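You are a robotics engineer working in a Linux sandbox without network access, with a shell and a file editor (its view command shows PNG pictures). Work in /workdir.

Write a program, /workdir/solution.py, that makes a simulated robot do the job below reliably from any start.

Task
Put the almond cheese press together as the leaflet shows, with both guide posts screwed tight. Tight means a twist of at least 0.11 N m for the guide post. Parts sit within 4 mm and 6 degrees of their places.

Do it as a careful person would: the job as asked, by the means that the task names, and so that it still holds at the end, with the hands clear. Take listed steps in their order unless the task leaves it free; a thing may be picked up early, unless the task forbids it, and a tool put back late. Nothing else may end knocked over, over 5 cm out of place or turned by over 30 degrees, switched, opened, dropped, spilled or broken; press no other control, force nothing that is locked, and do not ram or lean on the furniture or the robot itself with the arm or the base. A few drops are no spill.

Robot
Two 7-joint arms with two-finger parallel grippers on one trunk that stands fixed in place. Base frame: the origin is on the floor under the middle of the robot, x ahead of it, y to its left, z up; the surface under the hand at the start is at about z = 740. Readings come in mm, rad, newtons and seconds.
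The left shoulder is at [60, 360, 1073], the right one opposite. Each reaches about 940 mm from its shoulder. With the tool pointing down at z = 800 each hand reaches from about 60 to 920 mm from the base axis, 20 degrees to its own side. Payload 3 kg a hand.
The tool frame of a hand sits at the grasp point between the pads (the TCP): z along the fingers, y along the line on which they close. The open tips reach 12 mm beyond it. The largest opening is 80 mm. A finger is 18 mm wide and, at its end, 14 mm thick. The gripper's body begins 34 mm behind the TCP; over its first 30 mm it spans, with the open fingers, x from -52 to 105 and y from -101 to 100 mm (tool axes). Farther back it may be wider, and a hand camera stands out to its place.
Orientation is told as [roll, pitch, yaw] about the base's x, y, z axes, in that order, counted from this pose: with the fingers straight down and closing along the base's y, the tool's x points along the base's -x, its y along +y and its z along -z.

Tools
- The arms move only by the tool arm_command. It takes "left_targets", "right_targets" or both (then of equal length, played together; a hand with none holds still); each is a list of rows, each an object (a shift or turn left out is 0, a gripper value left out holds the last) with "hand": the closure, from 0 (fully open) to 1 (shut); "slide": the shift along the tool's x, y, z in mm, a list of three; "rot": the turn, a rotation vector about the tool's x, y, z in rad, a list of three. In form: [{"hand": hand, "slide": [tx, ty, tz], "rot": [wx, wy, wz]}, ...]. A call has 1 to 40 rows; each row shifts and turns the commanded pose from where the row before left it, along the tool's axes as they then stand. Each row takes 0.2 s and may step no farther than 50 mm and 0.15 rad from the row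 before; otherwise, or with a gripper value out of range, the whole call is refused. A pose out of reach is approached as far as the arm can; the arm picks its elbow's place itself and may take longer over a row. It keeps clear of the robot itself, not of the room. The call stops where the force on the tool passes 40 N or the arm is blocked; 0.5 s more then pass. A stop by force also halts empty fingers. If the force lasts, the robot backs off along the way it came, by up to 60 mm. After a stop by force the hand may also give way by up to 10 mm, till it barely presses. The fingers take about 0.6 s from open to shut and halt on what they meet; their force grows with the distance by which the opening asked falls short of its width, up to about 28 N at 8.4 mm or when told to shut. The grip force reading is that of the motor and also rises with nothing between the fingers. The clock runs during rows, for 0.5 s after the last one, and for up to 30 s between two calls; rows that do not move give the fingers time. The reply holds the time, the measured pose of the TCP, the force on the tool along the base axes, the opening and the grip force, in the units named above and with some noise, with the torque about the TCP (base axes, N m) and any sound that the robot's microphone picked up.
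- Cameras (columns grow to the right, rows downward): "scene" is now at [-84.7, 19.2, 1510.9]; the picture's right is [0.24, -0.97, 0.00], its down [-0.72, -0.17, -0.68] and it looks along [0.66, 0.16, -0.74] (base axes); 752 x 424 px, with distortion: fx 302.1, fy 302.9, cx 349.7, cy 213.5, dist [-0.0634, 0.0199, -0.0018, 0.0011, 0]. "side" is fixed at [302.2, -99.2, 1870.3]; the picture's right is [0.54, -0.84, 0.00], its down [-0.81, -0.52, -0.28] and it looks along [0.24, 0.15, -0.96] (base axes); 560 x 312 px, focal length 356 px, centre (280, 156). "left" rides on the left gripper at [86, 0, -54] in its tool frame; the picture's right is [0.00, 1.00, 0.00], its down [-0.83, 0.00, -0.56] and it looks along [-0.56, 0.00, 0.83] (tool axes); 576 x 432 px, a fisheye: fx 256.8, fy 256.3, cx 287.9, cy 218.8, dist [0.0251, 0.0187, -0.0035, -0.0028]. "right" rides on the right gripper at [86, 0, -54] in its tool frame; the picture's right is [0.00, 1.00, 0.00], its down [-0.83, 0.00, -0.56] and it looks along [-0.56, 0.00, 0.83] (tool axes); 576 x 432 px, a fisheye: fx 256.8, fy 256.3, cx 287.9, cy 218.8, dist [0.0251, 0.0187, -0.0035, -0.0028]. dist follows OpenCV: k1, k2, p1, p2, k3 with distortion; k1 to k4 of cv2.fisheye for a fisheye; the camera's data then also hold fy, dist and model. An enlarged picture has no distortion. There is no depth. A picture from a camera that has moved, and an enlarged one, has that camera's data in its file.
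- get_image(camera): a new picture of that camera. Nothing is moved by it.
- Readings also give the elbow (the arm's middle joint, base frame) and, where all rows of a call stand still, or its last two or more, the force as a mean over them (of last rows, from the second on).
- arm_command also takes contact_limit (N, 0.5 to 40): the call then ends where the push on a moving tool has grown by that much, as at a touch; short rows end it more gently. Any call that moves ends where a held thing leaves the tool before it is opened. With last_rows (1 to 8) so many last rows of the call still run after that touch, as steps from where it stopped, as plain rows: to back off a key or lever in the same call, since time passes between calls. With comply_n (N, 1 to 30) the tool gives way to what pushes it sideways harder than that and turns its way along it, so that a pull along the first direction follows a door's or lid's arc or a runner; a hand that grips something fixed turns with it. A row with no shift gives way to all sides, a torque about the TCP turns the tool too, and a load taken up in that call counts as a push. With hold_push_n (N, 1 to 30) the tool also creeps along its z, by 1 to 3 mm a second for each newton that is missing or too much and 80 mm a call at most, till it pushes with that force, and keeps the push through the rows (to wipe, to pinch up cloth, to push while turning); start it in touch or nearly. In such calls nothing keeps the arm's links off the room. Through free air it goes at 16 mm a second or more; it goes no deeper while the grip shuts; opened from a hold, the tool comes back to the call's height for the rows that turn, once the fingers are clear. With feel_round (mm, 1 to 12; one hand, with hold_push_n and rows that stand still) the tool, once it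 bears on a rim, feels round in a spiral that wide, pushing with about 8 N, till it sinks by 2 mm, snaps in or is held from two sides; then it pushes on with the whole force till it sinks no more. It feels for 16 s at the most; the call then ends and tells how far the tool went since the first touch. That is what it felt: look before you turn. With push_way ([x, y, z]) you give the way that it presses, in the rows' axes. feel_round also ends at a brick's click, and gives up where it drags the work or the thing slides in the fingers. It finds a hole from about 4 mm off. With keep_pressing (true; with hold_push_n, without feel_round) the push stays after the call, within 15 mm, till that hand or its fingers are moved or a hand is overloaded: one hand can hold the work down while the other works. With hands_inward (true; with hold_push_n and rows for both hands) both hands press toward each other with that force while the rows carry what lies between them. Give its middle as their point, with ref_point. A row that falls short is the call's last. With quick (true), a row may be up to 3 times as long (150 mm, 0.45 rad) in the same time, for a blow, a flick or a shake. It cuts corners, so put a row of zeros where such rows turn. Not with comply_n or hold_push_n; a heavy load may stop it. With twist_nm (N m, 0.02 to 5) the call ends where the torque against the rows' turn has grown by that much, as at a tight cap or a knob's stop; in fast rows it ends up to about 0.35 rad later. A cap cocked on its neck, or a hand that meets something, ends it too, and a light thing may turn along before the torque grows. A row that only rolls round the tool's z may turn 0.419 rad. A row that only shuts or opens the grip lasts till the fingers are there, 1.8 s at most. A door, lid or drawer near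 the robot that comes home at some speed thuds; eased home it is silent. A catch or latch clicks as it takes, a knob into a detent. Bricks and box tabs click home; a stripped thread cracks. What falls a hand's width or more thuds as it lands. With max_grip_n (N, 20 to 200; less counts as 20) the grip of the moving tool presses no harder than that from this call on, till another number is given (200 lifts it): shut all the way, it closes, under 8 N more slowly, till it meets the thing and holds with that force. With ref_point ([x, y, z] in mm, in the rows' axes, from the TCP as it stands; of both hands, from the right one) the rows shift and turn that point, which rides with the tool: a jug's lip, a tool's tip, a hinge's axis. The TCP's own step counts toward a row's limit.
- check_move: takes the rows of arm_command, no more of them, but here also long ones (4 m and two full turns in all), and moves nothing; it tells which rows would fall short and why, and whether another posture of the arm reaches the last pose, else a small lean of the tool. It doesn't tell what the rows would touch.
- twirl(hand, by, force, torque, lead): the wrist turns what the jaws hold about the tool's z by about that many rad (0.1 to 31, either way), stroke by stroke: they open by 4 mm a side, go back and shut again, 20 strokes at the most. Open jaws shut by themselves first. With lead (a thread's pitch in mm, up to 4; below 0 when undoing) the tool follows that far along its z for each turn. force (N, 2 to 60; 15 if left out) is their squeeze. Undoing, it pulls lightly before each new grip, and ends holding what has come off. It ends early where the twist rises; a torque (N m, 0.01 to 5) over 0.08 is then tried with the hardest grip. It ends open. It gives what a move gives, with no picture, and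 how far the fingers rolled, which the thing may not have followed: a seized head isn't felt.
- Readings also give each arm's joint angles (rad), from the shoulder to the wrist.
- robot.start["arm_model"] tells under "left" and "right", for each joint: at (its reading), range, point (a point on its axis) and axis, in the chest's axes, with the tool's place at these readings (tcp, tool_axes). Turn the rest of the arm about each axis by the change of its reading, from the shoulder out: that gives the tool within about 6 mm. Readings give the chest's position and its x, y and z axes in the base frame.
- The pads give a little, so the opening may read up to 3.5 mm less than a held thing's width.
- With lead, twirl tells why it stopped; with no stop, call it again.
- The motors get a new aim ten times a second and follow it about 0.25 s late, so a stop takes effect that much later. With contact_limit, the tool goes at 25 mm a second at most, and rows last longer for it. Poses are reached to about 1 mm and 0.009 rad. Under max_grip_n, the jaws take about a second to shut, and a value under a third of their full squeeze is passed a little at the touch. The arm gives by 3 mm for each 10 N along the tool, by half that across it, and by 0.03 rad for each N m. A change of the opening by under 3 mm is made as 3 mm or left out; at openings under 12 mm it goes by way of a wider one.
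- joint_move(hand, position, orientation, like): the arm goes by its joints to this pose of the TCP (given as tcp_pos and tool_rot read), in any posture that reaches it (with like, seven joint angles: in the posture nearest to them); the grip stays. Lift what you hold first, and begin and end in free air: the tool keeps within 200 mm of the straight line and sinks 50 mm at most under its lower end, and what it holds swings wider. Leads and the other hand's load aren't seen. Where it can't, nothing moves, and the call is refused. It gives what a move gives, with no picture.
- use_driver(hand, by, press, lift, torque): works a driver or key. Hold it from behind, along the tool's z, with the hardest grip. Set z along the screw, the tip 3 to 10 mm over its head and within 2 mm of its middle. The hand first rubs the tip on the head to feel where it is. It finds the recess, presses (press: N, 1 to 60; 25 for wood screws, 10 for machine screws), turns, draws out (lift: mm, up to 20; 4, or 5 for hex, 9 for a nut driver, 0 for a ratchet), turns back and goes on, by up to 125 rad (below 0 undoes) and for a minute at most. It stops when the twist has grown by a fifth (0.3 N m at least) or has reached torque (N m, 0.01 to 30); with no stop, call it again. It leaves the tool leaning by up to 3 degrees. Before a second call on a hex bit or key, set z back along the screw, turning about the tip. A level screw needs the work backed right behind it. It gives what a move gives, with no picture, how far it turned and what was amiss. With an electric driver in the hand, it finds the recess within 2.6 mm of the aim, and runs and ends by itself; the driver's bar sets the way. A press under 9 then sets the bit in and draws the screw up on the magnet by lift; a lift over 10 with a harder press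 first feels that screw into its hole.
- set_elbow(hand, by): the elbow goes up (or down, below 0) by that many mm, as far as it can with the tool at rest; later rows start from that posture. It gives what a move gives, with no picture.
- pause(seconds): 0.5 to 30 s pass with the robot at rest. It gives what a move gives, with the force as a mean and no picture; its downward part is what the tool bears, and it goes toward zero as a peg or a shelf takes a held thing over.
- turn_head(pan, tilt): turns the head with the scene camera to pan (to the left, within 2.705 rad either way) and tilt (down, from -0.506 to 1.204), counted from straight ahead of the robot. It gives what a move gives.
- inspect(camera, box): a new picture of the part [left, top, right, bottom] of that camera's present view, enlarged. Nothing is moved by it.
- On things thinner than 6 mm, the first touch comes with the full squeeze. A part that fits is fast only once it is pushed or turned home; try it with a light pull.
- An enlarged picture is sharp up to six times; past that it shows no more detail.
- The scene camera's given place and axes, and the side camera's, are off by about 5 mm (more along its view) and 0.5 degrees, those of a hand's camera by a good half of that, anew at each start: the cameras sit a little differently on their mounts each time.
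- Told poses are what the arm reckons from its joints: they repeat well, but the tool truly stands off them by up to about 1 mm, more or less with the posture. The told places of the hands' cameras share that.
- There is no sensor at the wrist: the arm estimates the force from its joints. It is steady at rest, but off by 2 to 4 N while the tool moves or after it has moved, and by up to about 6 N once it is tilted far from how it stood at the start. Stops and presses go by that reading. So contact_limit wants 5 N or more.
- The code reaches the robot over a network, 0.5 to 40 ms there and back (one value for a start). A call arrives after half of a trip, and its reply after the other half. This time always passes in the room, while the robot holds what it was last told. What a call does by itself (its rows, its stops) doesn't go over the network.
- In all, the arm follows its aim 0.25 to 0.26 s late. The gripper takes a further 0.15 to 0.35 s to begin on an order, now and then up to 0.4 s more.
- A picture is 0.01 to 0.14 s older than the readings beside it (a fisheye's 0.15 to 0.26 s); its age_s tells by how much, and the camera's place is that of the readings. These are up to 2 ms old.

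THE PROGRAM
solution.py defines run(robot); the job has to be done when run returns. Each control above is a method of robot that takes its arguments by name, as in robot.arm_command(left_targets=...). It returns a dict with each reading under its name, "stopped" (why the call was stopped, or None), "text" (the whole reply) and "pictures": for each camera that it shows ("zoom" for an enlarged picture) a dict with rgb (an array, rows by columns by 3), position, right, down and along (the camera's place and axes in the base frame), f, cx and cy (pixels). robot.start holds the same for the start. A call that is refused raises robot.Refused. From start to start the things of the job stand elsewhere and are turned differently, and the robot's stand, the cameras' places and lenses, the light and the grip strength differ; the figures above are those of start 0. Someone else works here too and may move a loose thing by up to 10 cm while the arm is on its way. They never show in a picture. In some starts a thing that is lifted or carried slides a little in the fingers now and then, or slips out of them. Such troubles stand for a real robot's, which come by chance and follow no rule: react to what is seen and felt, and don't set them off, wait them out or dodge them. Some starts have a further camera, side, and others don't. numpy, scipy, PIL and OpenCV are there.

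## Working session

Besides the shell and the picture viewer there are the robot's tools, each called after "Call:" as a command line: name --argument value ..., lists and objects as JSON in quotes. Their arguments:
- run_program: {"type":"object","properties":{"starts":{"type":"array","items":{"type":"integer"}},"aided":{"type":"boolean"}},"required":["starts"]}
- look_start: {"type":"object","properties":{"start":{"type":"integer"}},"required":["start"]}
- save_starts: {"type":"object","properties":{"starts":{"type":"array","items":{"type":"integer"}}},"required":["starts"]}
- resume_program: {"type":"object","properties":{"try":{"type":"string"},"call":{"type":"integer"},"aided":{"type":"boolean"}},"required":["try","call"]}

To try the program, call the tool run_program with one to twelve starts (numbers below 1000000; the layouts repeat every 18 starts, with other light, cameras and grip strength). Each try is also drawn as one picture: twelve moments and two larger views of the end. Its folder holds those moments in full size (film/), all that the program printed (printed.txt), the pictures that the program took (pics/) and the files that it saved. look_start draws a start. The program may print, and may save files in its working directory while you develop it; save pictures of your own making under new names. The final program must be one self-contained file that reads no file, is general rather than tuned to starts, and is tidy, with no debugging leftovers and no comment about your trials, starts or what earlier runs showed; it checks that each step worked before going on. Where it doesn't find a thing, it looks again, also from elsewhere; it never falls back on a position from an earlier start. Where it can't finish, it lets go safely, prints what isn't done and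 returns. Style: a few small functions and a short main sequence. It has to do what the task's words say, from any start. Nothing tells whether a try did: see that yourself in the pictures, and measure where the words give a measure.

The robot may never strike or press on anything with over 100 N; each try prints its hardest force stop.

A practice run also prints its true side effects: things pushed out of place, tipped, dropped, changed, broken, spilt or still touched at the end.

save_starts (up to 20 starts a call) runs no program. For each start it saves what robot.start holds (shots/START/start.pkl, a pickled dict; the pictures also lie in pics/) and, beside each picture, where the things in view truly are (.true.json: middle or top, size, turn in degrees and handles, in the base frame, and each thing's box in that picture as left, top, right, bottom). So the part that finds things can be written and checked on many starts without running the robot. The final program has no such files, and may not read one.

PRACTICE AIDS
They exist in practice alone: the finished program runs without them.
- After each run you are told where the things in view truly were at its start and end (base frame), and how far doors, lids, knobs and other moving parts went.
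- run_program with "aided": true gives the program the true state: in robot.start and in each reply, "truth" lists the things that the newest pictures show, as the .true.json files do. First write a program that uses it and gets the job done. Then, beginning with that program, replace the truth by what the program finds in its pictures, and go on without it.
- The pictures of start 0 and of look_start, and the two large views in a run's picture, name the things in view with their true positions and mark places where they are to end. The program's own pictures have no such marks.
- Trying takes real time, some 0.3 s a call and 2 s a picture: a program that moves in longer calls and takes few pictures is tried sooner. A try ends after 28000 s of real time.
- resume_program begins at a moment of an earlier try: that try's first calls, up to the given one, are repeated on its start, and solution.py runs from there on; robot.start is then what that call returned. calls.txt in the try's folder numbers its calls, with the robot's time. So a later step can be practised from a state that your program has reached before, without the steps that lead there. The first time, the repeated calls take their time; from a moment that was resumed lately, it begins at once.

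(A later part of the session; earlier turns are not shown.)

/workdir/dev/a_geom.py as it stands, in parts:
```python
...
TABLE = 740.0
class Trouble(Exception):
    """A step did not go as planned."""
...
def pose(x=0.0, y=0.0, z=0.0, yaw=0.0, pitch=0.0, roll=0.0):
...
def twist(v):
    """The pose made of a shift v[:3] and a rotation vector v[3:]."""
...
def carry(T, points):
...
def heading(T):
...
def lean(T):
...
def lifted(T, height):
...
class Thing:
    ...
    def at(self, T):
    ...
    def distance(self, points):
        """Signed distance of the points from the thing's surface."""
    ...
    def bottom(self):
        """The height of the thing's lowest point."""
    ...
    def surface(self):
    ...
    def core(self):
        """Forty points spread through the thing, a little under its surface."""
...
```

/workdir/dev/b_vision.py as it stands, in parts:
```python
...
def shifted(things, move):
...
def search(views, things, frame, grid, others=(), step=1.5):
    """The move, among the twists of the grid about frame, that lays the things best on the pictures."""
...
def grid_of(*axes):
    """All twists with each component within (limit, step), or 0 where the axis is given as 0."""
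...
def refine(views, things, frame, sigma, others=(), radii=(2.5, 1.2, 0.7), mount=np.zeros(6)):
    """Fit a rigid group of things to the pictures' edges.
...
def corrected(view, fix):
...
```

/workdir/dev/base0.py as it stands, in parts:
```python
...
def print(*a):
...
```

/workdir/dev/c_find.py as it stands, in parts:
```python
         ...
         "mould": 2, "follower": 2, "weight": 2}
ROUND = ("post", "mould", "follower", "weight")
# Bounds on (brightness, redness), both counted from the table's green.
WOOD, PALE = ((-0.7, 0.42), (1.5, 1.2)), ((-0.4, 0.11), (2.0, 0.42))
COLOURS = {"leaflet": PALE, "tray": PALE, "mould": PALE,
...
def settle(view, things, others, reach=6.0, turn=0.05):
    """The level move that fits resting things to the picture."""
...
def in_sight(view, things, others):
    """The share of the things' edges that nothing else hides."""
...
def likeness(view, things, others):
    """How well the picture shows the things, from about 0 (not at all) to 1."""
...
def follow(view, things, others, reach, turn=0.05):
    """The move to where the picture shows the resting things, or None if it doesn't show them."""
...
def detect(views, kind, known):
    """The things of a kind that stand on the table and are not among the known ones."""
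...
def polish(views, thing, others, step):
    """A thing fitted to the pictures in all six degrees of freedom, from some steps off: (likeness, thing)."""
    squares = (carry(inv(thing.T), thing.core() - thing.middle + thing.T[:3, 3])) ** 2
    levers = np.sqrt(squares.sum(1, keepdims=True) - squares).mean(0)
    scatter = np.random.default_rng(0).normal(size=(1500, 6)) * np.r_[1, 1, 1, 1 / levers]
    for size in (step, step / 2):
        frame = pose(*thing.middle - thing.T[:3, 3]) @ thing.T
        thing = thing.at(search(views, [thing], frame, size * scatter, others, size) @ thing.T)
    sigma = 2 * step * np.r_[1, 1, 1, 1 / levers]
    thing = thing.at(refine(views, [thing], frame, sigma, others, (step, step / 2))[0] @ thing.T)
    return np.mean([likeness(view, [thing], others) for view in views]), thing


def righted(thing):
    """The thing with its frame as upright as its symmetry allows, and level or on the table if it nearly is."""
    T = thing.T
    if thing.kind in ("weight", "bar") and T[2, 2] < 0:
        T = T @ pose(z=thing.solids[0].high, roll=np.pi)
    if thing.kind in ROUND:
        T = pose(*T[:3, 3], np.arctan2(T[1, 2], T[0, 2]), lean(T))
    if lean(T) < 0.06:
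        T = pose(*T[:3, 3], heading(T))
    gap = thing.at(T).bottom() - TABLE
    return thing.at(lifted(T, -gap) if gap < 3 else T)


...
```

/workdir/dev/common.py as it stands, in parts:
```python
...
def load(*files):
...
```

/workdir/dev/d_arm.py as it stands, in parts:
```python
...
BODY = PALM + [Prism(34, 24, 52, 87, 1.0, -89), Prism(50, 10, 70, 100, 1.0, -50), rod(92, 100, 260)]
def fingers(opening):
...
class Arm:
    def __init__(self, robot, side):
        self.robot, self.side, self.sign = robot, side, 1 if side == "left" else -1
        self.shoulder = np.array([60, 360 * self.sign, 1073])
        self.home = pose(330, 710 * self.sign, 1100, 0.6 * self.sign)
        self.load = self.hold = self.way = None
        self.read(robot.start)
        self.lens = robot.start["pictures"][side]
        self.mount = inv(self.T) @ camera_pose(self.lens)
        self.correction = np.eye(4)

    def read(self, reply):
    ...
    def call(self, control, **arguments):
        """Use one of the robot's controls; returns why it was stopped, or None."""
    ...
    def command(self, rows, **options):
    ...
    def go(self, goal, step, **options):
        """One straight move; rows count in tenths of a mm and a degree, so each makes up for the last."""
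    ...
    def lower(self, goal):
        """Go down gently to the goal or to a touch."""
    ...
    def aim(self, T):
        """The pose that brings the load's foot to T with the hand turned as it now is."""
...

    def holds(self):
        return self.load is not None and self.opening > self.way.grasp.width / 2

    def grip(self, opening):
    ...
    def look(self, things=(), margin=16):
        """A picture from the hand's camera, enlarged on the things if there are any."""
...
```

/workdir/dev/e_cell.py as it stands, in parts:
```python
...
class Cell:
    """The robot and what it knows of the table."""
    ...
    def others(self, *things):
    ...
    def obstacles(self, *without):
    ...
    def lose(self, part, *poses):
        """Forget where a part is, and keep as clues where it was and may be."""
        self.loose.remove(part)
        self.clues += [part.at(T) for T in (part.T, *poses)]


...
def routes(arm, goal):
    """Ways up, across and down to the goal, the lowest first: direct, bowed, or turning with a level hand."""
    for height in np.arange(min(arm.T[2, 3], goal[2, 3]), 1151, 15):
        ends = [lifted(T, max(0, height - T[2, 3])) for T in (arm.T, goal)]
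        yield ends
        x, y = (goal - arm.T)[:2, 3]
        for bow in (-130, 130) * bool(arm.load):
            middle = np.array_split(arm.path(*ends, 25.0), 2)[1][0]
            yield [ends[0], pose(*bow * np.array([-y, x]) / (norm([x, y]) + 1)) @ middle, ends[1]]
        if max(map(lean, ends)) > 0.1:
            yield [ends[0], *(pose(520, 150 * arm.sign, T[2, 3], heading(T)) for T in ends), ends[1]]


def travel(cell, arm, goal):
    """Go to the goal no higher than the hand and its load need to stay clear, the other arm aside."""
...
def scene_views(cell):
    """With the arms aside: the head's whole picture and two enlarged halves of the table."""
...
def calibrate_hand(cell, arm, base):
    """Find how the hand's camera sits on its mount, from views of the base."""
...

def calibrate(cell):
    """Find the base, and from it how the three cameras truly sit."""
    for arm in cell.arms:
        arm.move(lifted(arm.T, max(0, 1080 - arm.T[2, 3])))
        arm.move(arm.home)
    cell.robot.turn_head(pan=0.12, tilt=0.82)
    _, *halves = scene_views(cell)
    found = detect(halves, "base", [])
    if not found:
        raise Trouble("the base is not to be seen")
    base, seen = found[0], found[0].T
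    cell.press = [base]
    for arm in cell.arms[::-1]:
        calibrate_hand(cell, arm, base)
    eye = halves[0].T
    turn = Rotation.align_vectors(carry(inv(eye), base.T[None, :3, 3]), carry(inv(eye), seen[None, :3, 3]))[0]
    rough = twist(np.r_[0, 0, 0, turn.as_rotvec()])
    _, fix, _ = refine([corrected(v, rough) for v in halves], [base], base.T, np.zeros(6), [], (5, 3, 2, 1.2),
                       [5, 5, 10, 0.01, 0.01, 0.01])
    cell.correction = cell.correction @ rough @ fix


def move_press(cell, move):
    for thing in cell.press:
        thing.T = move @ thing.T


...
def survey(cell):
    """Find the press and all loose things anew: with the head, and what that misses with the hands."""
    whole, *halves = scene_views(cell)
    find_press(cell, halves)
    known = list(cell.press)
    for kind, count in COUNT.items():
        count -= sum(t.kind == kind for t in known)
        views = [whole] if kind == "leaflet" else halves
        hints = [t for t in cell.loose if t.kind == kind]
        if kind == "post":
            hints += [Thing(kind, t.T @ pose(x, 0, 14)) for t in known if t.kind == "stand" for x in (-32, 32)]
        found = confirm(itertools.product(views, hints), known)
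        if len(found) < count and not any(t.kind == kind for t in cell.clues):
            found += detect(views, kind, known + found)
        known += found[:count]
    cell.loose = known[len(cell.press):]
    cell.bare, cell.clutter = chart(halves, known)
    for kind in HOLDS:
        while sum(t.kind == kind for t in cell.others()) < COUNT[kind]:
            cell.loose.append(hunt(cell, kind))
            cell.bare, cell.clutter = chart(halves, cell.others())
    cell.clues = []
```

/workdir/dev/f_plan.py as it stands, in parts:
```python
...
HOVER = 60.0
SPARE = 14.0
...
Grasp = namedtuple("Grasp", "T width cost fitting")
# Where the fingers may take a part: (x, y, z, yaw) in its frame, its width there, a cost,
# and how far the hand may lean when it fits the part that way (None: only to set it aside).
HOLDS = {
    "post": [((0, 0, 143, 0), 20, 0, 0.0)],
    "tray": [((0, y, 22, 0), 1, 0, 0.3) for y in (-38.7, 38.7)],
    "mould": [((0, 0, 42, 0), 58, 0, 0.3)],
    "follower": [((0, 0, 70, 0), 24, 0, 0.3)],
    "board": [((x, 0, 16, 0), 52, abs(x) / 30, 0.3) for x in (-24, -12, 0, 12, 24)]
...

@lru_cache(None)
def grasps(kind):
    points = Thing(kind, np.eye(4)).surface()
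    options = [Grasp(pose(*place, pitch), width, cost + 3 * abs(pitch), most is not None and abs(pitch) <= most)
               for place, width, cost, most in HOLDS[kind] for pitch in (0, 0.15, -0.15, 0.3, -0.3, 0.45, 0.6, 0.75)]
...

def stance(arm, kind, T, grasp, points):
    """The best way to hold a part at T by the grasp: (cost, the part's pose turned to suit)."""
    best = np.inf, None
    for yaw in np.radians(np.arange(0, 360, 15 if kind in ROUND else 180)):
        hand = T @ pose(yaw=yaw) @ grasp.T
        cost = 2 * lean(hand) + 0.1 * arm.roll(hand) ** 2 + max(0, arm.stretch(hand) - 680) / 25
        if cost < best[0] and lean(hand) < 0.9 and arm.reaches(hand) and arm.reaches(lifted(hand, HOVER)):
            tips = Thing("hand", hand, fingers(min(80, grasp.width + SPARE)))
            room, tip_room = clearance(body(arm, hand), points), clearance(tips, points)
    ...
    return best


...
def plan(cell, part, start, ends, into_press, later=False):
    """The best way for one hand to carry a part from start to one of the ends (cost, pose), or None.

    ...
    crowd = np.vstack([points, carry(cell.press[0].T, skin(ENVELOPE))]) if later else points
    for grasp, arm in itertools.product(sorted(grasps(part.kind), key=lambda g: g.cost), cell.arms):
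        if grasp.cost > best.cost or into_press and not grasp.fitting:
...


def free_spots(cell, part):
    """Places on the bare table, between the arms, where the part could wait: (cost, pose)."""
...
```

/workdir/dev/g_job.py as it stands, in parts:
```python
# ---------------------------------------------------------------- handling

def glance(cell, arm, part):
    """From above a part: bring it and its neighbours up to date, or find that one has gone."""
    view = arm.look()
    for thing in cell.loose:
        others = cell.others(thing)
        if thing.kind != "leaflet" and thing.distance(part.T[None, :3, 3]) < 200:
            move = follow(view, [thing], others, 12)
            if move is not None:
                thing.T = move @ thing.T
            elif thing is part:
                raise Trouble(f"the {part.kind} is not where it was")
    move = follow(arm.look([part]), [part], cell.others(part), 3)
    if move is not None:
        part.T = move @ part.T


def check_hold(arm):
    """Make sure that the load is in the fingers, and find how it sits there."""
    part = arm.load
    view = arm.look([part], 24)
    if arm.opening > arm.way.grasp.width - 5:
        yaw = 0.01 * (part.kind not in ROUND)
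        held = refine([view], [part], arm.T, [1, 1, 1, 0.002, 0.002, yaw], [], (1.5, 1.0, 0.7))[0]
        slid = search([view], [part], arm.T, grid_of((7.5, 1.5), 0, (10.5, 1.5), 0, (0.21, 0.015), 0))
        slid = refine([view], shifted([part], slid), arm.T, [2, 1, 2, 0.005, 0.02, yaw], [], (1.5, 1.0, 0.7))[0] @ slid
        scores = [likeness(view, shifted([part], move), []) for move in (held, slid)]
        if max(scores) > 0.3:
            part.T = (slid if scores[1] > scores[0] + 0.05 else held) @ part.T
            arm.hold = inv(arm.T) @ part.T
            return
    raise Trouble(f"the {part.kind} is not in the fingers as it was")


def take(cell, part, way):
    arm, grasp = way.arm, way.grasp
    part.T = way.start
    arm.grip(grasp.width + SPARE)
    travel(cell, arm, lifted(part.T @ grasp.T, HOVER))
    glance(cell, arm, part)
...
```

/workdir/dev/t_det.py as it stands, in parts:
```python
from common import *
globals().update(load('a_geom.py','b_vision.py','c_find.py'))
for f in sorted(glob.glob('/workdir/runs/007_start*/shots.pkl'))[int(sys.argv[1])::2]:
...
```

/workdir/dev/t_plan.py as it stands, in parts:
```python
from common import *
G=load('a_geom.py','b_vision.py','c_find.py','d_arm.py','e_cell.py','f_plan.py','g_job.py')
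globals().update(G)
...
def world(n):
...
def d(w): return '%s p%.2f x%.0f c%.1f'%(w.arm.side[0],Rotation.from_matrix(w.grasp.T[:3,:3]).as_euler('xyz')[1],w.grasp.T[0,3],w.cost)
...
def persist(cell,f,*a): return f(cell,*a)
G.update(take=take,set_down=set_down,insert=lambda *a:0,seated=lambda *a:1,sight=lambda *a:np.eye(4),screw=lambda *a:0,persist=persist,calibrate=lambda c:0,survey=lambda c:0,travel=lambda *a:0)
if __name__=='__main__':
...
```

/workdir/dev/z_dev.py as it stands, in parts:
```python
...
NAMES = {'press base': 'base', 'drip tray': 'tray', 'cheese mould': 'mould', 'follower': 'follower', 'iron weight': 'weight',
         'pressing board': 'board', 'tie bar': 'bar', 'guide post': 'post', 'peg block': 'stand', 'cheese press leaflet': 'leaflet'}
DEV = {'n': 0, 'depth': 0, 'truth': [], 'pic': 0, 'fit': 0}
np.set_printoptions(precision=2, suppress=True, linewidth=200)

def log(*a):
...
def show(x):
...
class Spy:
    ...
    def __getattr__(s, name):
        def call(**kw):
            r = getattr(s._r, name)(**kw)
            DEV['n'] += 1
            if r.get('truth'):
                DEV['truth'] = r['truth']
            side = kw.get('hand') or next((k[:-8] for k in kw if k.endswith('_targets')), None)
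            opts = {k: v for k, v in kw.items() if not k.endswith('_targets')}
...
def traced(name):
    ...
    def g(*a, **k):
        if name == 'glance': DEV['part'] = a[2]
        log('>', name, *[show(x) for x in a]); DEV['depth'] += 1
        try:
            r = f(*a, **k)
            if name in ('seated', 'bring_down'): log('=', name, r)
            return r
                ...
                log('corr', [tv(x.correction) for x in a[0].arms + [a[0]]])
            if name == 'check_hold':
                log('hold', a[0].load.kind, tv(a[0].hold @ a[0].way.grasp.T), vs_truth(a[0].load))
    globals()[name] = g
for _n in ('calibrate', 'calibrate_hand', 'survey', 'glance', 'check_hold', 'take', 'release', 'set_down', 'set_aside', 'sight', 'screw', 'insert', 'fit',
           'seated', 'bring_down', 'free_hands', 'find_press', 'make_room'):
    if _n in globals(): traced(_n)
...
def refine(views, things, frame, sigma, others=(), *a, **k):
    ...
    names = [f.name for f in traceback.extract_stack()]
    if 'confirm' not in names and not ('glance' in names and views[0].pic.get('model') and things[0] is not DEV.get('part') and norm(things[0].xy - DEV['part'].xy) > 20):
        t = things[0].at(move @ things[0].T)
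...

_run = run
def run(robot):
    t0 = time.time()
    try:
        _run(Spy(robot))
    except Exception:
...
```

```bash
cd /workdir/dev; python3 - <<'E'
def sub(f, a, b, n=1):
    s=open(f).read(); assert s.count(a)>=1, (f,a); open(f,'w').write(s.replace(a,b) if n==0 else s.replace(a,b,n))
sub('c_find.py','''    squares = (carry(inv(thing.T), thing.core() - thing.middle + thing.T[:3, 3])) ** 2
    levers = np.sqrt(squares.sum(1, keepdims=True) - squares).mean(0)
    scatter = np.random.default_rng(0).normal(size=(1500, 6)) * np.r_[1, 1, 1, 1 / levers]
    for size in (step, step / 2):
        frame = pose(*thing.middle - thing.T[:3, 3]) @ thing.T
        thing = thing.at(search(views, [thing], frame, size * scatter, others, size) @ thing.T)
    sigma = 2 * step * np.r_[1, 1, 1, 1 / levers]
    thing = thing.at(refine(views, [thing], frame, sigma, others, (step, step / 2))[0] @ thing.T)
''','''    squares = ((thing.core() - thing.middle) @ thing.T[:3, :3]) ** 2
    unit = np.r_[1, 1, 1, 1 / np.sqrt(squares.sum(1, keepdims=True) - squares).mean(0)]
    scatter = np.random.default_rng(0).normal(size=(1500, 6)) * unit
    for size in (step, step / 2):
        frame = pose(*thing.middle - thing.T[:3, 3]) @ thing.T
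        thing = thing.at(search(views, [thing], frame, size * scatter, others, size) @ thing.T)
    thing = thing.at(refine(views, [thing], frame, 2 * step * unit, others, (step, step / 2))[0] @ thing.T)
''')
sub('c_find.py','if thing.kind in ("weight", "bar") and','if thing.kind in REVERSIBLE and')
sub('c_find.py','''ROUND = ("post", "mould", "follower", "weight")
''','''ROUND = ("post", "mould", "follower", "weight")
REVERSIBLE = ("weight", "bar")
''')
sub('d_arm.py','''    def holds(self):
        return self.load is not None and self.opening > self.way.grasp.width / 2
''','''    def holds(self):
        return self.load is not None and self.opening > 1.2
''')
sub('e_cell.py','''        self.loose.remove(part)
''','''        (self.loose if part in self.loose else self.press).remove(part)
''')
sub('e_cell.py','''        self.correction = np.eye(4)
''','''        self.correction, self.surveyed = np.eye(4), False
''')
sub('e_cell.py','''    cell.clues = []
''','''    cell.clues, cell.surveyed = [], True
''')
s=open('e_cell.py').read()
a=s.index('def calibrate(cell)'); b=s.index('def move_press')
s=s[:a]+'''def find_base(cell, views):
    """Find the base in the head's pictures, or else from above with a hand."""
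    found = detect(views, "base", [])
    for arm in cell.arms:
        if not found:
            travel(cell, arm, pose(520, 150 * arm.sign, 1100))
            found = detect([arm.look()], "base", [])
    if not found:
        raise Trouble("the base is not to be seen")
    return found[0]


def calibrate(cell):
    """Find the base, and from it how the three cameras truly sit."""
    for arm in cell.arms:
        arm.move(lifted(arm.T, max(0, 1080 - arm.T[2, 3])))
        arm.move(arm.home)
    cell.robot.turn_head(pan=0.12, tilt=0.82)
    _, *halves = scene_views(cell)
    base = find_base(cell, halves)
    for arm in cell.arms[::-1]:
        calibrate_hand(cell, arm, base)
    view = max(halves, key=lambda v: in_sight(v, [base], []))
    ways = [(inv(view.T) @ T)[None, :3, 3] for T in (base.T, settle(view, [base], [], 40, 0.06) @ base.T)]
    rough = twist(np.r_[0, 0, 0, Rotation.align_vectors(*ways)[0].as_rotvec()])
    _, fix, quality = refine([corrected(v, rough) for v in halves], [base], base.T, np.zeros(6), [], (5, 3, 2, 1.2),
                             [5, 5, 10, 0.01, 0.01, 0.01])
    if quality < 0.5:
        raise Trouble("the head and the hands do not see the base in one place")
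    cell.press, cell.correction = [base], cell.correction @ rough @ fix


'''+s[b:]
open('e_cell.py','w').write(s)

# ---- planning
sub('f_plan.py','''((0, y, 22, 0), 1, 0, 0.3)''','''((0, y, 22, 0), 2.5, 0, 0.3)''')
sub('f_plan.py','''    "mould": [((0, 0, 42, 0), 58, 0, 0.3)],''','''    "mould": [((0, 0, 42, 0), 58, 0, 0.3), ((0, 0, 13, 0), 58, 3, None)],''')
s=open('f_plan.py').read()
a=s.index('\n\n@lru_cache(None)\ndef grasps'); b=s.index('def stance')
s=s[:a]+'''# The slant at which a tall part lies on its side.
LYING = {"post": np.pi / 2, "mould": np.pi / 2, "follower": 1.765}


@lru_cache(None)
def grasps(kind):
    """All grasps of a part, the best first; a tall one can be taken at any slant, and by the finger tips."""
    points = Thing(kind, np.eye(4)).surface()
    slants, backs = (range(-20, 21), (0, 5, 10)) if kind in LYING else (range(-2, 6), (0,))
    options = [Grasp(pose(*place, pitch) @ pose(z=back), width, cost + 3 * abs(pitch) + back / 5,
                     most is not None and abs(pitch) <= most and not back)
               for place, width, cost, most in HOLDS[kind] for pitch in 0.15 * np.array(slants) for back in backs]
    return sorted((g for g in options if Thing("hand", g.T, BODY).distance(points).min() > 4), key=lambda g: g.cost)


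'''+s[b:]
s=s.replace('itertools.product(sorted(grasps(part.kind), key=lambda g: g.cost), cell.arms)','itertools.product(grasps(part.kind), cell.arms)')
a=s.index('def free_spots')
s=s[:a]+'''def free_spots(cell, part, slant=0.0):
    """Places on the bare table, between the arms, where the part could stand or lie: (cost, pose)."""
    taken, bare = cKDTree(cell.obstacles(part)[:, :2]), cKDTree(cell.bare[:, :2])
    yaws = [180] if part.kind in ROUND else range(0, 180, 30)
    spots = []
    for x, y, yaw in itertools.product(range(350, 651, 25), range(-200, 351, 25), np.radians(yaws)):
        thing = part.at(pose(x, y, 0, yaw, slant))
        foot = thing.surface()[:, :2]
        room = taken.query(foot)[0].min()
        if room > 25 and np.mean(bare.query(foot)[0] < 10) > 0.5 and foot[:, 0].min() > 310:
            cost = max(0, 70 - room) / 15 + norm([x - 500, y - 50]) / 300 + abs(np.cos(yaw)) / 3
            spots.append((cost, lifted(thing.T, TABLE - thing.bottom())))
    return sorted(spots, key=lambda spot: spot[0])[:12]


'''
open('f_plan.py','w').write(s)

# ---- job
open('g_job.py','w').write('''# ---------------------------------------------------------------- handling

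def glance(cell, arm, part):
    """From above a part: bring it and its neighbours up to date, or find that it has gone."""
    view = arm.look()
    for thing in cell.loose:
        if thing.kind != "leaflet" and thing.distance(part.T[None, :3, 3]) < 200:
            move = follow(view, [thing], cell.others(thing), 12)
            if move is not None:
                thing.T = move @ thing.T
            elif thing is part:
                cell.lose(part)
                raise Trouble(f"the {part.kind} is not where it was")
    move = follow(arm.look([part]), [part], cell.others(part), 3)
    if move is not None:
        part.T = move @ part.T


def check_hold(arm):
    """Make sure that the load is in the fingers, and find how it sits there."""
    part = arm.load
    view = arm.look([part], 24)
    if not arm.holds():
        raise Trouble(f"the {part.kind} slipped out of the fingers")
    yaw = 0.01 * (part.kind not in ROUND)
    held = refine([view], [part], arm.T, [1, 1, 1, 0.002, 0.002, yaw], [], (1.5, 1.0, 0.7))[0]
    grid = grid_of((7.5, 1.5), 0, (10.5, 1.5), 0, (0.21, 0.015), 0)
    slid = search([view], [part], arm.T, grid[grid[:, 2] <= 0])
    slid = refine([view], shifted([part], slid), arm.T, [2, 1, 2, 0.005, 0.02, yaw], [], (1.5, 1.0, 0.7))[0] @ slid
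    scores = [likeness(view, shifted([part], move), []) for move in (held, slid)]
    if max(scores) > 0.3:
        sank = scores[1] > scores[0] + 0.05 and (slid @ arm.T - arm.T)[2, 3] < 1
        part.T = (slid if sank else held) @ part.T
        arm.hold = inv(arm.T) @ part.T


def take(cell, part, way):
    arm, grasp = way.arm, way.grasp
    part.T = way.start
    arm.grip(grasp.width + SPARE)
    travel(cell, arm, lifted(part.T @ grasp.T, HOVER))
    glance(cell, arm, part)
    goal = part.T @ grasp.T
    arm.way = way._replace(start=part.T)
    arm.move(lifted(goal, HOVER), 1.5)
    arm.lower(goal)
    if arm.T[2, 3] < goal[2, 3] + 3:
        arm.grip(0)
    if abs(arm.opening - grasp.width) > 4.5 or arm.opening < 1.2:
        cell.lose(part)
        raise Trouble(f"the fingers did not close on the {part.kind}")
    x, _, z = (inv(arm.T) @ goal)[:3, 3]
    arm.load, arm.hold = part, pose(x, 0, z) @ inv(grasp.T)
    if arm.go(lifted(arm.T, 30), 8.0):
        raise Trouble(f"the {part.kind} did not come up")
    check_hold(arm)


def bring_down(arm, end, depth):
    """Lower the load from depth above the pose end till it touches; returns how high it then is."""
    arm.move(lifted(end @ inv(arm.hold), depth + 14), 1.5)
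    arm.go(arm.aim(lifted(end, depth + 4)), 4.0)
    arm.lower(arm.aim(lifted(end, -6)))
    return arm.load.T[2, 3] - end[2, 3]


def release(arm):
    arm.load = None
    arm.grip(arm.way.grasp.width + SPARE)
    arm.way = None
    arm.move(lifted(arm.T, HOVER))


def set_down(cell, arm, end):
    part, depth = arm.load, 14 * (arm.load.kind == "post")
    travel(cell, arm, lifted(end @ inv(arm.hold), depth + 25))
    check_hold(arm)
    if bring_down(arm, end, depth) > 5 or not arm.holds():
        raise Trouble(f"the {part.kind} did not come down in its spot")
    release(arm)
    part.T = end
    glance(cell, arm, part)


def topple(cell, part):
    """Push a flat part that stands on its edge over onto its foot, with the shut fingers."""
    height, thickness, points = part.solids[0].width, part.solids[0].high, cell.obstacles(part)
    options = []
    for side, arm in itertools.product((-1, 1) if part.kind in REVERSIBLE else (-1,), cell.arms):
        x, y, _ = side * part.T[:3, 2]
        frame = pose(*(part.T @ pose(z=thickness / 2))[:2, 3], TABLE, np.arctan2(y, x))
        fallen = part.at(frame @ pose((thickness + height) / 2, yaw=np.pi / 2))
        cost, start = stance(arm, "bar", frame @ pose(-thickness / 2 - 17, 0, height + 4), SHUT, points)
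        push = pose(*(14 + height / 2) * frame[:3, 0])
        options.append((cost + max(0, 20 - fallen.distance(points).min()), arm, start, push, fallen))
    cost, arm, start, push, fallen = min(options, key=lambda option: option[0])
    if start is None:
        raise Trouble(f"no hand can get at the {part.kind}")
    arm.grip(0)
    travel(cell, arm, lifted(start, HOVER))
    arm.lower(start)
    arm.lower(push @ arm.T)
    arm.move(lifted(arm.T, HOVER))
    cell.lose(part, fallen.T)
    survey(cell)


def set_aside(cell, part, slot):
    """Bring a part to a free spot from where it can be fitted, or a step nearer to that."""
    if part.kind not in LYING and lean(part.T) > 1.2:
        return topple(cell, part)
    spots = [(cost + way.cost, T) for cost, T in free_spots(cell, part)
             if (way := plan(cell, part, T, [(0, slot)], True, later=True))]
    way = plan(cell, part, part.T, spots, False)
    if not way and part.kind in LYING:
        stops = [(cost + way.cost, T) for cost, T in free_spots(cell, part, LYING[part.kind])
                 if (way := plan(cell, part, T, spots[:3], False))]
        way = plan(cell, part, part.T, stops, False)
    if not way:
        raise Trouble(f"no hand can get at the {part.kind}")
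    take(cell, part, way)
    set_down(cell, way.arm, way.end)


def free_hands(cell):
    """Put back what a hand still holds, note what it has lost, and draw it up."""
    for arm in cell.arms:
        if arm.way:
            arm.command([{}])
            if arm.holds():
                set_down(cell, arm, arm.way.start)
                continue
            if arm.load:
                cell.lose(arm.load, arm.way.start, arm.way.end)
            release(arm)


def persist(cell, action, *arguments):
    """Try an action till it works, freeing the hands and looking round after each failure."""
    for _ in range(8):
        try:
            free_hands(cell)
            if cell.press and not cell.surveyed:
                survey(cell)
            return action(cell, *arguments)
        except Trouble as trouble:
            print(f"Setback: {trouble}.")
            cell.surveyed = False
    raise Trouble("the setbacks did not end")


def withdraw(cell):
    """Lower what a hand still holds till it rests, let go and take the hands aside."""
    for arm in cell.arms:
        try:
            if arm.load:
                arm.lower(lifted(arm.T, TABLE - 5 - arm.load.bottom()))
            if arm.way:
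                release(arm)
            travel(cell, arm, arm.home)
        except Trouble as trouble:
            print(f"A hand may not be clear: {trouble}.")


# ---------------------------------------------------------------- the press

THREAD = 5.0
# For each part: what carries it, how high its place is on that, and how far it sinks in on the way there.
Seat = namedtuple("Seat", "support height depth")
SEATS = {"post": Seat("base", 26 + THREAD, 8), "tray": Seat("base", 26, 5), "mould": Seat("tray", 4, 20),
         "follower": Seat("mould", 4, 51), "board": Seat("base", 109, 86), "weight": Seat("board", 16, 26),
         "bar": Seat("base", 177, 18)}
# The leaflet's order, with each part's place along the press.
STEPS = [("post", 100), ("post", -100), ("tray", 0), ("mould", 38), ("mould", -38), ("follower", 38),
         ("follower", -38), ("board", 0), ("weight", 48), ("weight", -48), ("bar", 0)]


def slot_of(cell, kind, x):
    """The pose in which a part belongs, x along the press, and the things that guide it there."""
    base, seat = cell.press[0], SEATS[kind]
    target = carry(base.T, np.array([x, 0, 0]))[:2]
    support = min((t for t in cell.press if t.kind == seat.support), key=lambda t: norm(t.xy - target))
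    guides = [t for t in cell.press if t.kind == "post"] if kind in ("board", "bar") else [support]
    return support.T @ pose(x * (kind != "follower"), 0, seat.height), guides


def in_place(part, slot):
    off = inv(slot) @ part.T
    return (norm(off[:2, 3]) < 3.5 and -THREAD - 2 < off[2, 3] < 3.5 and lean(off) < 0.06
            and (part.kind in ROUND or abs(off[1, 0]) < 0.06))


def track_press(cell, arm):
    """Follow the press in the hand's wide view; returns how it has moved."""
    move = follow(arm.look(), cell.press, cell.loose, 30, 0.15)
    if move is None:
        raise Trouble("the press is not where it was")
    move_press(cell, move)
    return move


def sight(cell, way, guides, height):
    """Measure the guides with the empty hand that high over the way's end; returns how they have moved."""
    way.arm.grip(way.grasp.width + SPARE)
    travel(cell, way.arm, lifted(way.end @ way.grasp.T, height))
    rough = track_press(cell, way.arm)
    fine = follow(way.arm.look(guides), guides, cell.others(*guides), 3, 0.015)
    return rough if fine is None else fine @ rough


def check_seat(cell, arm, part, end):
    """Make sure in the hand's camera that the part sits in its place."""
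    part.T, others = end, cell.others(part)
    view = arm.look([part], 24)
    rough = search([view], [part], end, grid_of((6, 1.5), (6, 1.5), (6, 1.5), 0, 0, 0), others)
    fine = refine([view], shifted([part], rough), end, [2, 2, 2, 0.02, 0.02, 0.02], others)[0]
    seen = part.at(fine @ rough @ end)
    if likeness(view, [seen], others) < 0.3 or not in_place(seen, end):
        cell.lose(part)
        raise Trouble(f"the {part.kind} is not seen in its place")


def insert(cell, arm, end):
    """Lower the load into its place, measuring it anew each time it won't go home."""
    part, seat = arm.load, SEATS[arm.load.kind]
    travel(cell, arm, lifted(end @ inv(arm.hold), seat.depth + 25))
    for _ in range(3):
        check_hold(arm)
        if -4 < bring_down(arm, end, seat.depth) < 3 and arm.holds():
            release(arm)
            return check_seat(cell, arm, part, end)
        arm.go(lifted(arm.T, end[2, 3] + seat.depth + 25 - part.T[2, 3]), 6.0)
    raise Trouble(f"the {part.kind} does not go home")


def nearest(cell, kind, slot):
    return min((t for t in cell.loose if t.kind == kind), key=lambda t: norm(t.xy - slot[:2, 3]))


def prepare(cell, kind, x, later=False):
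    """Move the next part of a kind till a hand can fit it: (the part, the way to do so)."""
    for _ in range(4):
        slot = slot_of(cell, kind, x)[0]
        part = nearest(cell, kind, slot)
        way = plan(cell, part, part.T, [(0, slot)], True, later)
        if way and not (later and lean(part.T) > 0):
            return part, way
        set_aside(cell, part, slot)
    raise Trouble(f"no hand can fit the {kind}")


def screw(cell, post, x):
    """Turn a post that stands on its stud till it is down and tight."""
    way = plan(cell, post, post.T, [(0, post.T)], True)
    if not way:
        raise Trouble("no hand can get at the post")
    arm, goal = way.arm, sight(cell, way, [post], HOVER) @ way.end @ way.grasp.T
    arm.way = way
    arm.move(lifted(goal, HOVER), 1.5)
    arm.lower(goal)
    for _ in range(4):
        stopped = arm.call("twirl", hand=arm.side, by=30, force=20, torque=0.18, lead=1.25)
        if stopped:
            break
    release(arm)
    post.T = lifted(slot_of(cell, "post", x)[0], -THREAD)
    track_press(cell, arm)
    check_seat(cell, arm, post, post.T)
    if "torque asked" not in (stopped or ""):
        raise Trouble("the post is not tight")


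def fit(cell, kind, x):
    """Put a part of a kind in its place, x along the press, unless one is there."""
    slot = slot_of(cell, kind, x)[0]
    part = next((t for t in cell.others() if t.kind == kind and in_place(t, slot)), None)
    if not part:
        part, way = prepare(cell, kind, x)
        height = 25 + SEATS[kind].depth * (kind in ("board", "bar"))
        end = sight(cell, way, slot_of(cell, kind, x)[1], height) @ way.end
        take(cell, part, way._replace(end=end))
        insert(cell, way.arm, end)
        if kind in ROUND:
            part.T = pose(*end[:3, 3], heading(slot))
    if part in cell.loose:
        cell.loose.remove(part)
        cell.press.append(part)
    if kind == "post":
        screw(cell, part, x)


def run(robot):
    cell, steps = Cell(robot), list(STEPS)
    try:
        persist(cell, calibrate)
        for kind in ("board", "bar"):
            persist(cell, prepare, kind, 0, True)
        while steps:
            persist(cell, fit, *steps[0])
            steps.pop(0)
        persist(cell, survey)
        print("The press is together.")
    except Trouble as trouble:
        print(f"Stopped: {trouble}. Not done: {', '.join(kind for kind, _ in steps) or 'the last check'}.")
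    withdraw(cell)


''')
sub('f_plan.py','''# Where the fingers may''','''SHUT = Grasp(np.eye(4), -SPARE, 0, False)
# Where the fingers may''')
E
```

```text
(no output)
```

```bash
cd /workdir/dev; python3 - <<'E'
def sub(f, a, b, n=1):
    s=open(f).read(); assert s.count(a)>=1, (f,a); open(f,'w').write(s.replace(a,b) if n==0 else s.replace(a,b,n))
sub('g_job.py','''        if kind in ROUND:
            part.T = pose(*end[:3, 3], heading(slot))
''','')
sub('g_job.py','later and lean(part.T) > 0)','later and part.T[2, 3] > TABLE + 2)')
sub('g_job.py','''            if arm.load:
                arm.lower(''','''            if arm.holds():
                arm.lower(''')
sub('e_cell.py','(-130, 130) * bool(arm.load):','(-130, 130) if arm.load else ():')

sub('z_dev.py',''''seated', 'bring_down', 'free_hands', 'find_press', 'make_room'):''',''''check_seat', 'bring_down', 'find_press', 'hunt', 'topple', 'withdraw'):''')
sub('z_dev.py','''        if name == 'glance': DEV['part'] = a[2]
''','''        if name == 'glance': DEV['part'] = a[2]
        if name == 'calibrate': DEV['cell'] = a[0]
        if name == 'take' and a[1].kind in DROPS:
            DEV['drop'] = int(DEV['rng'].integers(*DROP_ROWS))
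''')
sub('z_dev.py','''            if name == 'check_hold':
''','''            if name == 'check_hold' and a[0].load:
''')
sub('z_dev.py','''            r = getattr(s._r, name)(**kw)
            DEV['n'] += 1
            if r.get('truth'):
                DEV['truth'] = r['truth']
''','''            arm = next((a for a in DEV['cell'].arms if a.load and a.side + '_targets' in kw), None)
            rows = kw[arm.side + '_targets'] if arm else []
            if arm and DEV.get('drop') is not None and arm.load.kind in DROPS and 'slide' in rows[0] and DEV['drop'] < len(rows):
                k, DEV['drop'] = DEV['drop'], None
                DROPS.remove(arm.load.kind)
                rows = [dict(x) for x in rows[:k + 3]]
                rows[k]['hand'] = max(0, 1 - (arm.way.grasp.width + 10) / 80)
                s._r.arm_command(**{arm.side + '_targets': rows})
                r = s._r.arm_command(**{arm.side + '_targets': [{'hand': 1.0}]})
                r['stopped'] = 'DEV DROP: the held thing left the tool'
                DEV['n'] += 1
            else:
                if arm and DEV.get('drop') is not None and 'slide' in rows[0]: DEV['drop'] -= len(rows)
                r = getattr(s._r, name)(**kw)
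            DEV['n'] += 1
            if name == 'inspect' and DEV['n'] < 12: log('KEYS', list(r))
            if r.get('truth'):
                DEV['truth'] = r['truth']
''')
sub('z_dev.py','''    if 'confirm' not in names and''','''    if 'confirm' not in names and 'locate' not in names and''')
sub('z_dev.py','''_run = run
''','''_locate = locate
def locate(views, kind, place, known, clues):
    t0 = time.process_time()
    part = _locate(views, kind, place, known, clues)
    DEV['fit'] += 1
    pack = lambda ts: [(t.kind, t.T, [tuple(s) for s in t.solids]) for t in ts]
    pickle.dump(dict(views=[(v.pic, v.T, pack(v.blockers)) for v in views], kind=kind, place=place, known=pack(known), clues=pack(clues), truth=DEV['truth']),
                open('hunt%03d.pkl' % DEV['fit'], 'wb'))
    log('LOCATE hunt%03d' % DEV['fit'], kind, place, '%.0fs' % (time.process_time() - t0), part and (show(part), 'mid', part.middle, 'tilt %.0f' % np.degrees(lean(part.T)),
        np.array([likeness(v, [part], known) for v in views])), [(q['centre'], q['tilt'], q['foot_top_z']) for q in DEV['truth'] if NAMES.get(q['name']) == kind])
    return part


_run = run
''')
sub('z_dev.py','''    t0 = time.time()
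''','''    t0 = time.time()
    DEV['rng'] = np.random.default_rng(int(robot.start['pictures']['scene']['rgb'].sum()))
''')
sub('z_dev.py','''np.set_printoptions''','''DROPS, DROP_ROWS = [], (3, 26)
np.set_printoptions''')
sub('t_plan.py',"seated=lambda *a:1,","withdraw=lambda *a:0,")
sub('t_plan.py',"insert=lambda *a:0,","insert=lambda c,a,e:setattr(c.cur,'T',e),")
E
(python3 t_plan.py 0 > /tmp/p0 & python3 t_plan.py 1 > /tmp/p1; wait); cat /tmp/p0 /tmp/p1 | grep -v "press is together" | cut -c1-330
```

```text
0 3s boa[l p0.00 x48 c3.2] @350,-175 pos[l p0.00 x0 c0.0] pos[l p0.00 x0 c0.0] tra[l p0.00 x0 c2.3] mou[r p0.15 x0 c2.5] mou[r p-0.15 x0 c2.6] fol[r p0.00 x0 c2.2] fol[l p0.00 x0 c2.3] boa[l p0.00 x24 c3.9] wei[r p0.00 x0 c2.2] wei[r p-0.30 x0 c5.3] bar[r p0.00 x0 c1.0]
2 2s boa[l p-0.15 x48 c4.6] @425,250 pos[l p0.00 x0 c0.0] pos[l p0.00 x0 c0.0] tra[l p0.00 x0 c2.2] mou[l p-0.15 x0 c2.6] mou[r p-0.15 x0 c2.9] fol[r p0.00 x0 c2.3] fol[r p-0.15 x0 c3.2] boa[l p0.00 x24 c3.9] wei[r p0.15 x0 c5.1] wei[r p-0.15 x0 c5.1] bar[l p0.00 x0 c1.0]
4 2s boa[l p0.00 x48 c3.2] @350,-200 pos[l p0.00 x0 c0.0] pos[l p0.00 x0 c0.0] tra[l p0.00 x0 c2.1] mou[l p0.00 x0 c2.8] mou[l p0.00 x0 c2.5] fol[l p0.00 x0 c2.5] fol[r p-0.30 x0 c4.4] boa[l p0.00 x24 c3.9] wei[r p0.00 x0 c2.6] wei[l p0.00 x0 c2.2] bar[l p0.00 x0 c1.1]
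6 2s boa[l p-0.15 x48 c4.8] @350,25 bar[l p0.00 x0 c4.8] @550,325 pos[l p0.00 x0 c0.2] pos[l p0.00 x0 c0.0] tra[r p0.00 x0 c2.8] mou[r p-0.15 x0 c2.7] mou[l p-0.15 x0 c2.6] fol[r p0.00 x0 c2.3] fol[r p-0.30 x0 c4.7] boa[l p0.00 x24 c3.9] wei[r p0.00 x0 c2.2] wei[r p-0.15 x0 c4.9] bar[l p0.00 x0 c1.0]
8 3s boa[l p0.00 x48 c2.8] @375,-100 pos[l p0.00 x0 c0.1] pos[l p0.00 x0 c0.0] tra[l p0.00 x0 c2.3] mou[l p-0.15 x0 c2.6] mou[r p-0.15 x0 c2.6] fol[r p0.00 x0 c2.3] fol[r p-0.30 x0 c4.1] boa[r p0.00 x24 c3.9] wei[r p0.00 x0 c3.5] wei[r p0.00 x0 c2.2] bar[l p0.00 x0 c1.2]
10 3s boa[l p0.00 x48 c5.7] @525,0 pos[l p0.00 x0 c0.0] pos[l p0.00 x0 c0.0] tra[l p0.00 x0 c2.2] mou[l p-0.15 x0 c2.6] mou[l p0.15 x0 c2.6] fol[r p0.30 x0 c4.1] fol[r p-0.30 x0 c3.8] boa[l p0.00 x24 c4.7] wei[r p0.00 x0 c2.2] wei[l p0.15 x0 c4.7] bar[l p0.00 x0 c1.0]
12 3s boa[l p0.00 x48 c3.5] @375,75 bar[l p0.00 x60 c8.5] @425,-125 pos[l p0.00 x0 c0.0] pos[l p0.00 x0 c0.0] tra[l p0.00 x0 c2.3] mou[l p-0.15 x0 c2.6] mou[l p-0.15 x0 c3.2] fol[l p0.00 x0 c2.5] fol[r p-0.30 x0 c3.7] boa[l p0.00 x24 c3.9] wei[r p0.00 x0 c2.3] wei[r p-0.30 x0 c5.2] bar[l p0.00 x0 c1.1]
14 7s boa[l p-0.15 x48 c4.7] @450,-200 pos[l p0.00 x0 c0.0] pos[l p0.00 x0 c0.0] tra[l p0.00 x0 c2.1] mou[l p-0.15 x0 c2.6] mou[l p0.00 x0 c2.5] fol[l p0.00 x0 c2.5] fol[l p0.30 x0 c3.6] boa[l p0.00 x24 c3.9] wei[r p-0.15 x0 c4.7] wei[r p0.60 x0 c10.1] @500,50 wei[l p0.00 x0 c2.2] bar[l p0.00 x0 c1.1]
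16 8s boa[l p0.00 x48 c2.7] @450,-75 pos[l p0.00 x0 c0.1] pos[l p0.00 x0 c0.0] tra[l p0.00 x0 c2.2] mou[l p0.15 x0 c3.0] mou[r p-0.30 x0 c6.7] @425,300 mou[l p0.15 x0 c2.5] fol[l p0.00 x0 c2.5] fol[r p-0.30 x0 c5.4] @375,50 fol[l p0.00 x0 c2.2] boa[l p0.00 x24 c3.9] wei[r p0.00 x0 c3.0] wei[l p0.00 x0 c3.2] bar[l p0.00 x0 c1.2]
1 9s boa[l p0.00 x48 c3.9] @350,75 pos[l p0.00 x0 c0.0] pos[l p0.00 x0 c0.0] tra[l p0.00 x0 c2.2] mou[l p-0.15 x0 c2.6] mou[l p0.15 x0 c2.6] fol[r p0.00 x0 c2.3] fol[r p-0.75 x0 c9.3] @550,-100 fol[l p0.00 x0 c2.3] boa[l p0.00 x24 c3.9] wei[r p0.00 x0 c2.2] wei[l p0.00 x0 c2.2] bar[l p0.00 x0 c1.0]
3 3s boa[r p-0.15 x48 c4.8] @350,250 bar[r p0.00 x0 c8.4] @350,-50 pos[l p0.00 x0 c0.0] pos[l p0.00 x0 c0.0] tra[l p0.00 x0 c2.2] mou[r p0.15 x0 c2.6] mou[l p0.15 x0 c2.6] fol[r p0.00 x0 c2.3] fol[r p-0.30 x0 c4.3] boa[r p0.00 x24 c3.9] wei[r p0.00 x0 c3.5] wei[r p0.00 x0 c2.2] bar[r p0.00 x0 c1.0]
5 3s boa[r p0.00 x48 c3.1] @400,225 bar[r p0.00 x30 c10.1] @500,75 pos[l p0.00 x0 c0.0] pos[l p0.00 x0 c0.0] tra[l p0.00 x0 c2.1] mou[r p0.15 x0 c2.5] mou[l p0.15 x0 c2.6] fol[r p0.00 x0 c2.2] fol[r p0.00 x0 c2.5] boa[r p0.00 x24 c3.8] wei[l p0.00 x0 c3.6] wei[r p0.00 x0 c2.2] bar[r p0.00 x0 c3.4]
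7 13s boa[l p0.30 x48 c5.6] @425,50 pos[l p0.00 x0 c0.0] pos[l p0.00 x0 c0.0] tra[l p0.00 x0 c2.1] mou[l p-0.15 x0 c3.8] mou[l p-0.15 x0 c3.0] fol[r p-0.60 x-3 c9.8] @525,225 fol[l p0.00 x0 c2.5] fol[l p0.00 x0 c2.2] boa[l p0.00 x24 c3.9] wei[r p0.00 x0 c4.8] @450,50 wei[l p0.00 x0 c2.9] wei[r p0.00 x0 c4.0] @450,50 wei[l p0.00 
Stopped: no hand can get at the bar. Not done: post, post, tray, mould, mould, follower, follower, board, weight, weight, bar.
9 1s boa[l p0.00 x48 c2.8] @475,-150
11 3s boa[l p-0.15 x48 c4.6] @400,-125 bar[r p0.00 x0 c6.5] @350,200 pos[l p0.00 x0 c0.0] pos[l p0.00 x0 c0.0] tra[l p0.00 x0 c2.1] mou[r p0.15 x0 c2.7] mou[r p-0.15 x0 c3.3] fol[r p0.00 x0 c2.4] fol[l p0.00 x0 c2.3] boa[l p0.00 x24 c3.9] wei[r p0.00 x0 c2.2] wei[r p-0.30 x0 c5.2] bar[r p-0.15 x0 c2.6]
13 6s boa[l p0.00 x48 c3.0] @375,25 pos[l p0.00 x0 c0.0] pos[l p0.00 x0 c0.0] tra[l p0.00 x0 c2.2] mou[l p-0.15 x0 c2.6] mou[l p0.15 x0 c2.6] fol[l p0.00 x0 c2.5] fol[r p-0.30 x0 c4.6] boa[l p0.00 x24 c3.9] wei[r p-0.15 x0 c4.3] wei[r p0.60 x0 c10.0] @475,0 wei[l p0.00 x0 c2.2] bar[l p0.00 x0 c1.0]
15 9s boa[l p0.00 x48 c3.5] @350,-100 pos[l p0.00 x0 c0.0] pos[l p0.00 x0 c0.0] tra[l p0.00 x0 c2.2] mou[l p-0.15 x0 c2.6] mou[l p0.15 x0 c2.7] fol[l p0.00 x0 c2.5] fol[r p0.00 x0 c2.9] @550,-25 fol[l p0.00 x0 c2.2] boa[l p0.00 x24 c3.9] wei[r p-0.15 x0 c5.2] wei[r p0.00 x0 c4.8] @550,-25 wei[l p0.00 x0 c2.2] bar[l p0.00 x0 c1.1
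17 3s boa[l p0.00 x48 c2.9] @375,-100 pos[l p0.00 x0 c0.0] pos[l p0.00 x0 c0.0] tra[l p0.00 x0 c2.3] mou[l p-0.15 x0 c2.6] mou[l p-0.15 x0 c3.2] fol[r p0.00 x0 c2.3] fol[l p0.00 x0 c2.2] boa[l p0.00 x24 c3.9] wei[r p0.15 x0 c4.5] wei[r p-0.30 x0 c5.3] bar[l p0.00 x0 c1.2]
```

```bash
cd /workdir/dev; python3 - <<'E'
def sub(f, a, b, n=1):
    s=open(f).read(); assert s.count(a)>=1, (f,a); open(f,'w').write(s.replace(a,b) if n==0 else s.replace(a,b,n))
sub('f_plan.py','(range(-2, 6), (0,))','(range(-2, 6), (0, 3))')
sub('f_plan.py','back / 5','back / 3')
E
cat > t_lie.py <<'E'
import t_plan as P
from t_plan import *
rng=np.random.default_rng(int(sys.argv[1]))
kinds=sys.argv[2].split(',')
def ytake(cell,part,way):
    h=way.start@way.grasp.T; e=way.end@way.grasp.T
    P.out.append('%s[%s z%.0f lean %.2f>%.2f]'%(part.kind[:3],d(way),way.grasp.T[2,3],lean(h),lean(e))); cell.cur=part
G['take']=ytake
for it in range(int(sys.argv[3])):
    n=int(rng.integers(18)); kind=kinds[it%len(kinds)]; P.out=[]
    c=world(n); base=c.press[0]
    for k in ('board','bar'): G['prepare'](c,k,0,True)
    for k,x in STEPS:
        if k==kind: break
        slot=slot_of(c,k,x)[0]; p=nearest(c,k,slot); c.loose.remove(p); p.T=slot; c.press.append(p)
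    P.out=[]
    slot=slot_of(c,kind,x)[0]; p=nearest(c,kind,slot); home=p.xy.copy()
    while True:
        xy=home+(slot[:2,3]-home)*rng.uniform(0,1)**2+rng.normal(size=2)*50
        T=pose(*xy,0,rng.uniform(-np.pi,np.pi),LYING[kind]); T=lifted(T,TABLE-p.at(T).bottom())
        if p.at(T).distance(c.obstacles(p)).min()>2 and all(o.distance(p.at(T).surface()).min()>2 for o in c.others(p)): break
    p.T=T; t0=time.time(); room=p.distance(c.obstacles(p)).min()
    for o in list(c.loose):
        if o.kind==kind and o is not p: o.kind='stand'
    try: G['prepare'](c,kind,x)
    except Trouble as e: P.out.append('FAIL %s'%e)
    print(n,kind,'at %.0f %.0f yaw %.0f room %.0f'%(*xy,np.degrees(heading(T)) if kind!='follower' else np.degrees(np.arctan2(T[1,2],T[0,2])),room) if kind=='follower' else 'at %.0f %.0f yaw %.0f room %.0f'%(*xy,np.degrees(np.arctan2(T[1,2],T[0,2])),room),'%.0fs'%(time.time()-t0),' '.join(P.out),flush=True)
E
(python3 t_lie.py 0 post,follower,mould 12 > /tmp/p0 2>&1 & python3 t_lie.py 1 post,follower,mould 12 > /tmp/p1 2>&1; wait); cat /tmp/p0 /tmp/p1 | sort -k2,2 | cut -c1-230
```

```text
11 follower at 520 -167 yaw 131 room 38 13s FAIL no hand can get at the follower
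13 follower at 588 -17 yaw 139 room 34 5s fol[r p-0.90 x-8 c16.1 z76 lean 0.86>0.90] @525,-25
13 follower at 589 -94 yaw 48 room 63 11s FAIL no hand can get at the follower
6 follower at 665 -219 yaw 44 room 50 12s FAIL no hand can get at the follower
6 follower at 680 -408 yaw 33 room 34 12s FAIL no hand can get at the follower
8 follower at 773 -166 yaw 9 room 14 12s FAIL no hand can get at the follower
8 follower at 781 -223 yaw 77 room 40 12s FAIL no hand can get at the follower
9 follower at 458 263 yaw 18 room 59 11s FAIL no hand can get at the follower
0 mould at 673 -210 yaw -18 room 33 14s mou[r p-1.50 x0 c18.2 z42 lean 0.07>0.07] @375,250 mou[r p-0.75 x0 c11.6 z42 lean 0.82>0.75] @350,275
0 mould at 782 -214 yaw -135 room 34 14s mou[r p1.50 x0 c18.3 z42 lean 0.07>0.07] @375,250 mou[r p-0.75 x0 c11.6 z42 lean 0.82>0.75] @350,275
1 mould at 595 -71 yaw -79 room 66 6s mou[r p-0.75 x0 c11.8 z42 lean 0.82>0.75] @575,-100
1 mould at 619 -150 yaw 119 room 72 6s mou[r p-0.75 x0 c12.7 z42 lean 0.82>0.75] @575,-100
11 mould at 700 -283 yaw 4 room 71 21s mou[r p-1.50 x0 c17.4 z42 lean 0.07>0.07] @525,275 mou[r p-0.75 x0 c11.3 z42 lean 0.82>0.75] @550,0
17 mould at 491 -19 yaw 156 room 29 6s mou[r p-0.75 x0 c14.1 z42 lean 0.85>0.75] @500,50
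5 mould at 381 15 yaw -25 room 31 17s mou[l p1.50 x0 c21.1 z13 lean 0.07>0.07] @625,275 mou[r p-0.75 x0 c11.6 z42 lean 0.82>0.75] @525,300
6 mould at 670 -184 yaw 22 room 42 19s FAIL no hand can get at the mould
0 post at 741 180 yaw 100 room 50 6s pos[l p1.34 x10 c27.7 z141 lean 0.23>0.23] @550,325 pos[r p-0.90 x-8 c12.1 z149 lean 0.67>0.90] @650,-150
1 post at 666 -11 yaw -159 room 2 8s FAIL no hand can get at the post
11 post at 849 267 yaw -45 room 16 7s FAIL no hand can get at the post
15 post at 771 159 yaw 16 room 13 4s FAIL no hand can get at the post
17 post at 684 357 yaw -151 room 5 2s FAIL no hand can get at the post
8 post at 682 -97 yaw -68 room 10 10s pos[r p1.19 x9 c28.8 z139 lean 0.38>0.38] @500,225 pos[r p-0.90 x-8 c11.5 z149 lean 0.67>0.90] @500,25
9 post at 719 302 yaw -42 room 11 8s pos[l p-1.19 x-9 c27.7 z139 lean 0.38>0.38] @500,350 pos[r p-0.90 x-8 c12.1 z149 lean 0.67>0.90] @500,350
9 post at 789 363 yaw -58 room 17 7s pos[l p-1.19 x-9 c28.1 z139 lean 0.38>0.38] @500,350 pos[r p-0.90 x-8 c12.1 z149 lean 0.67>0.90] @500,350
```

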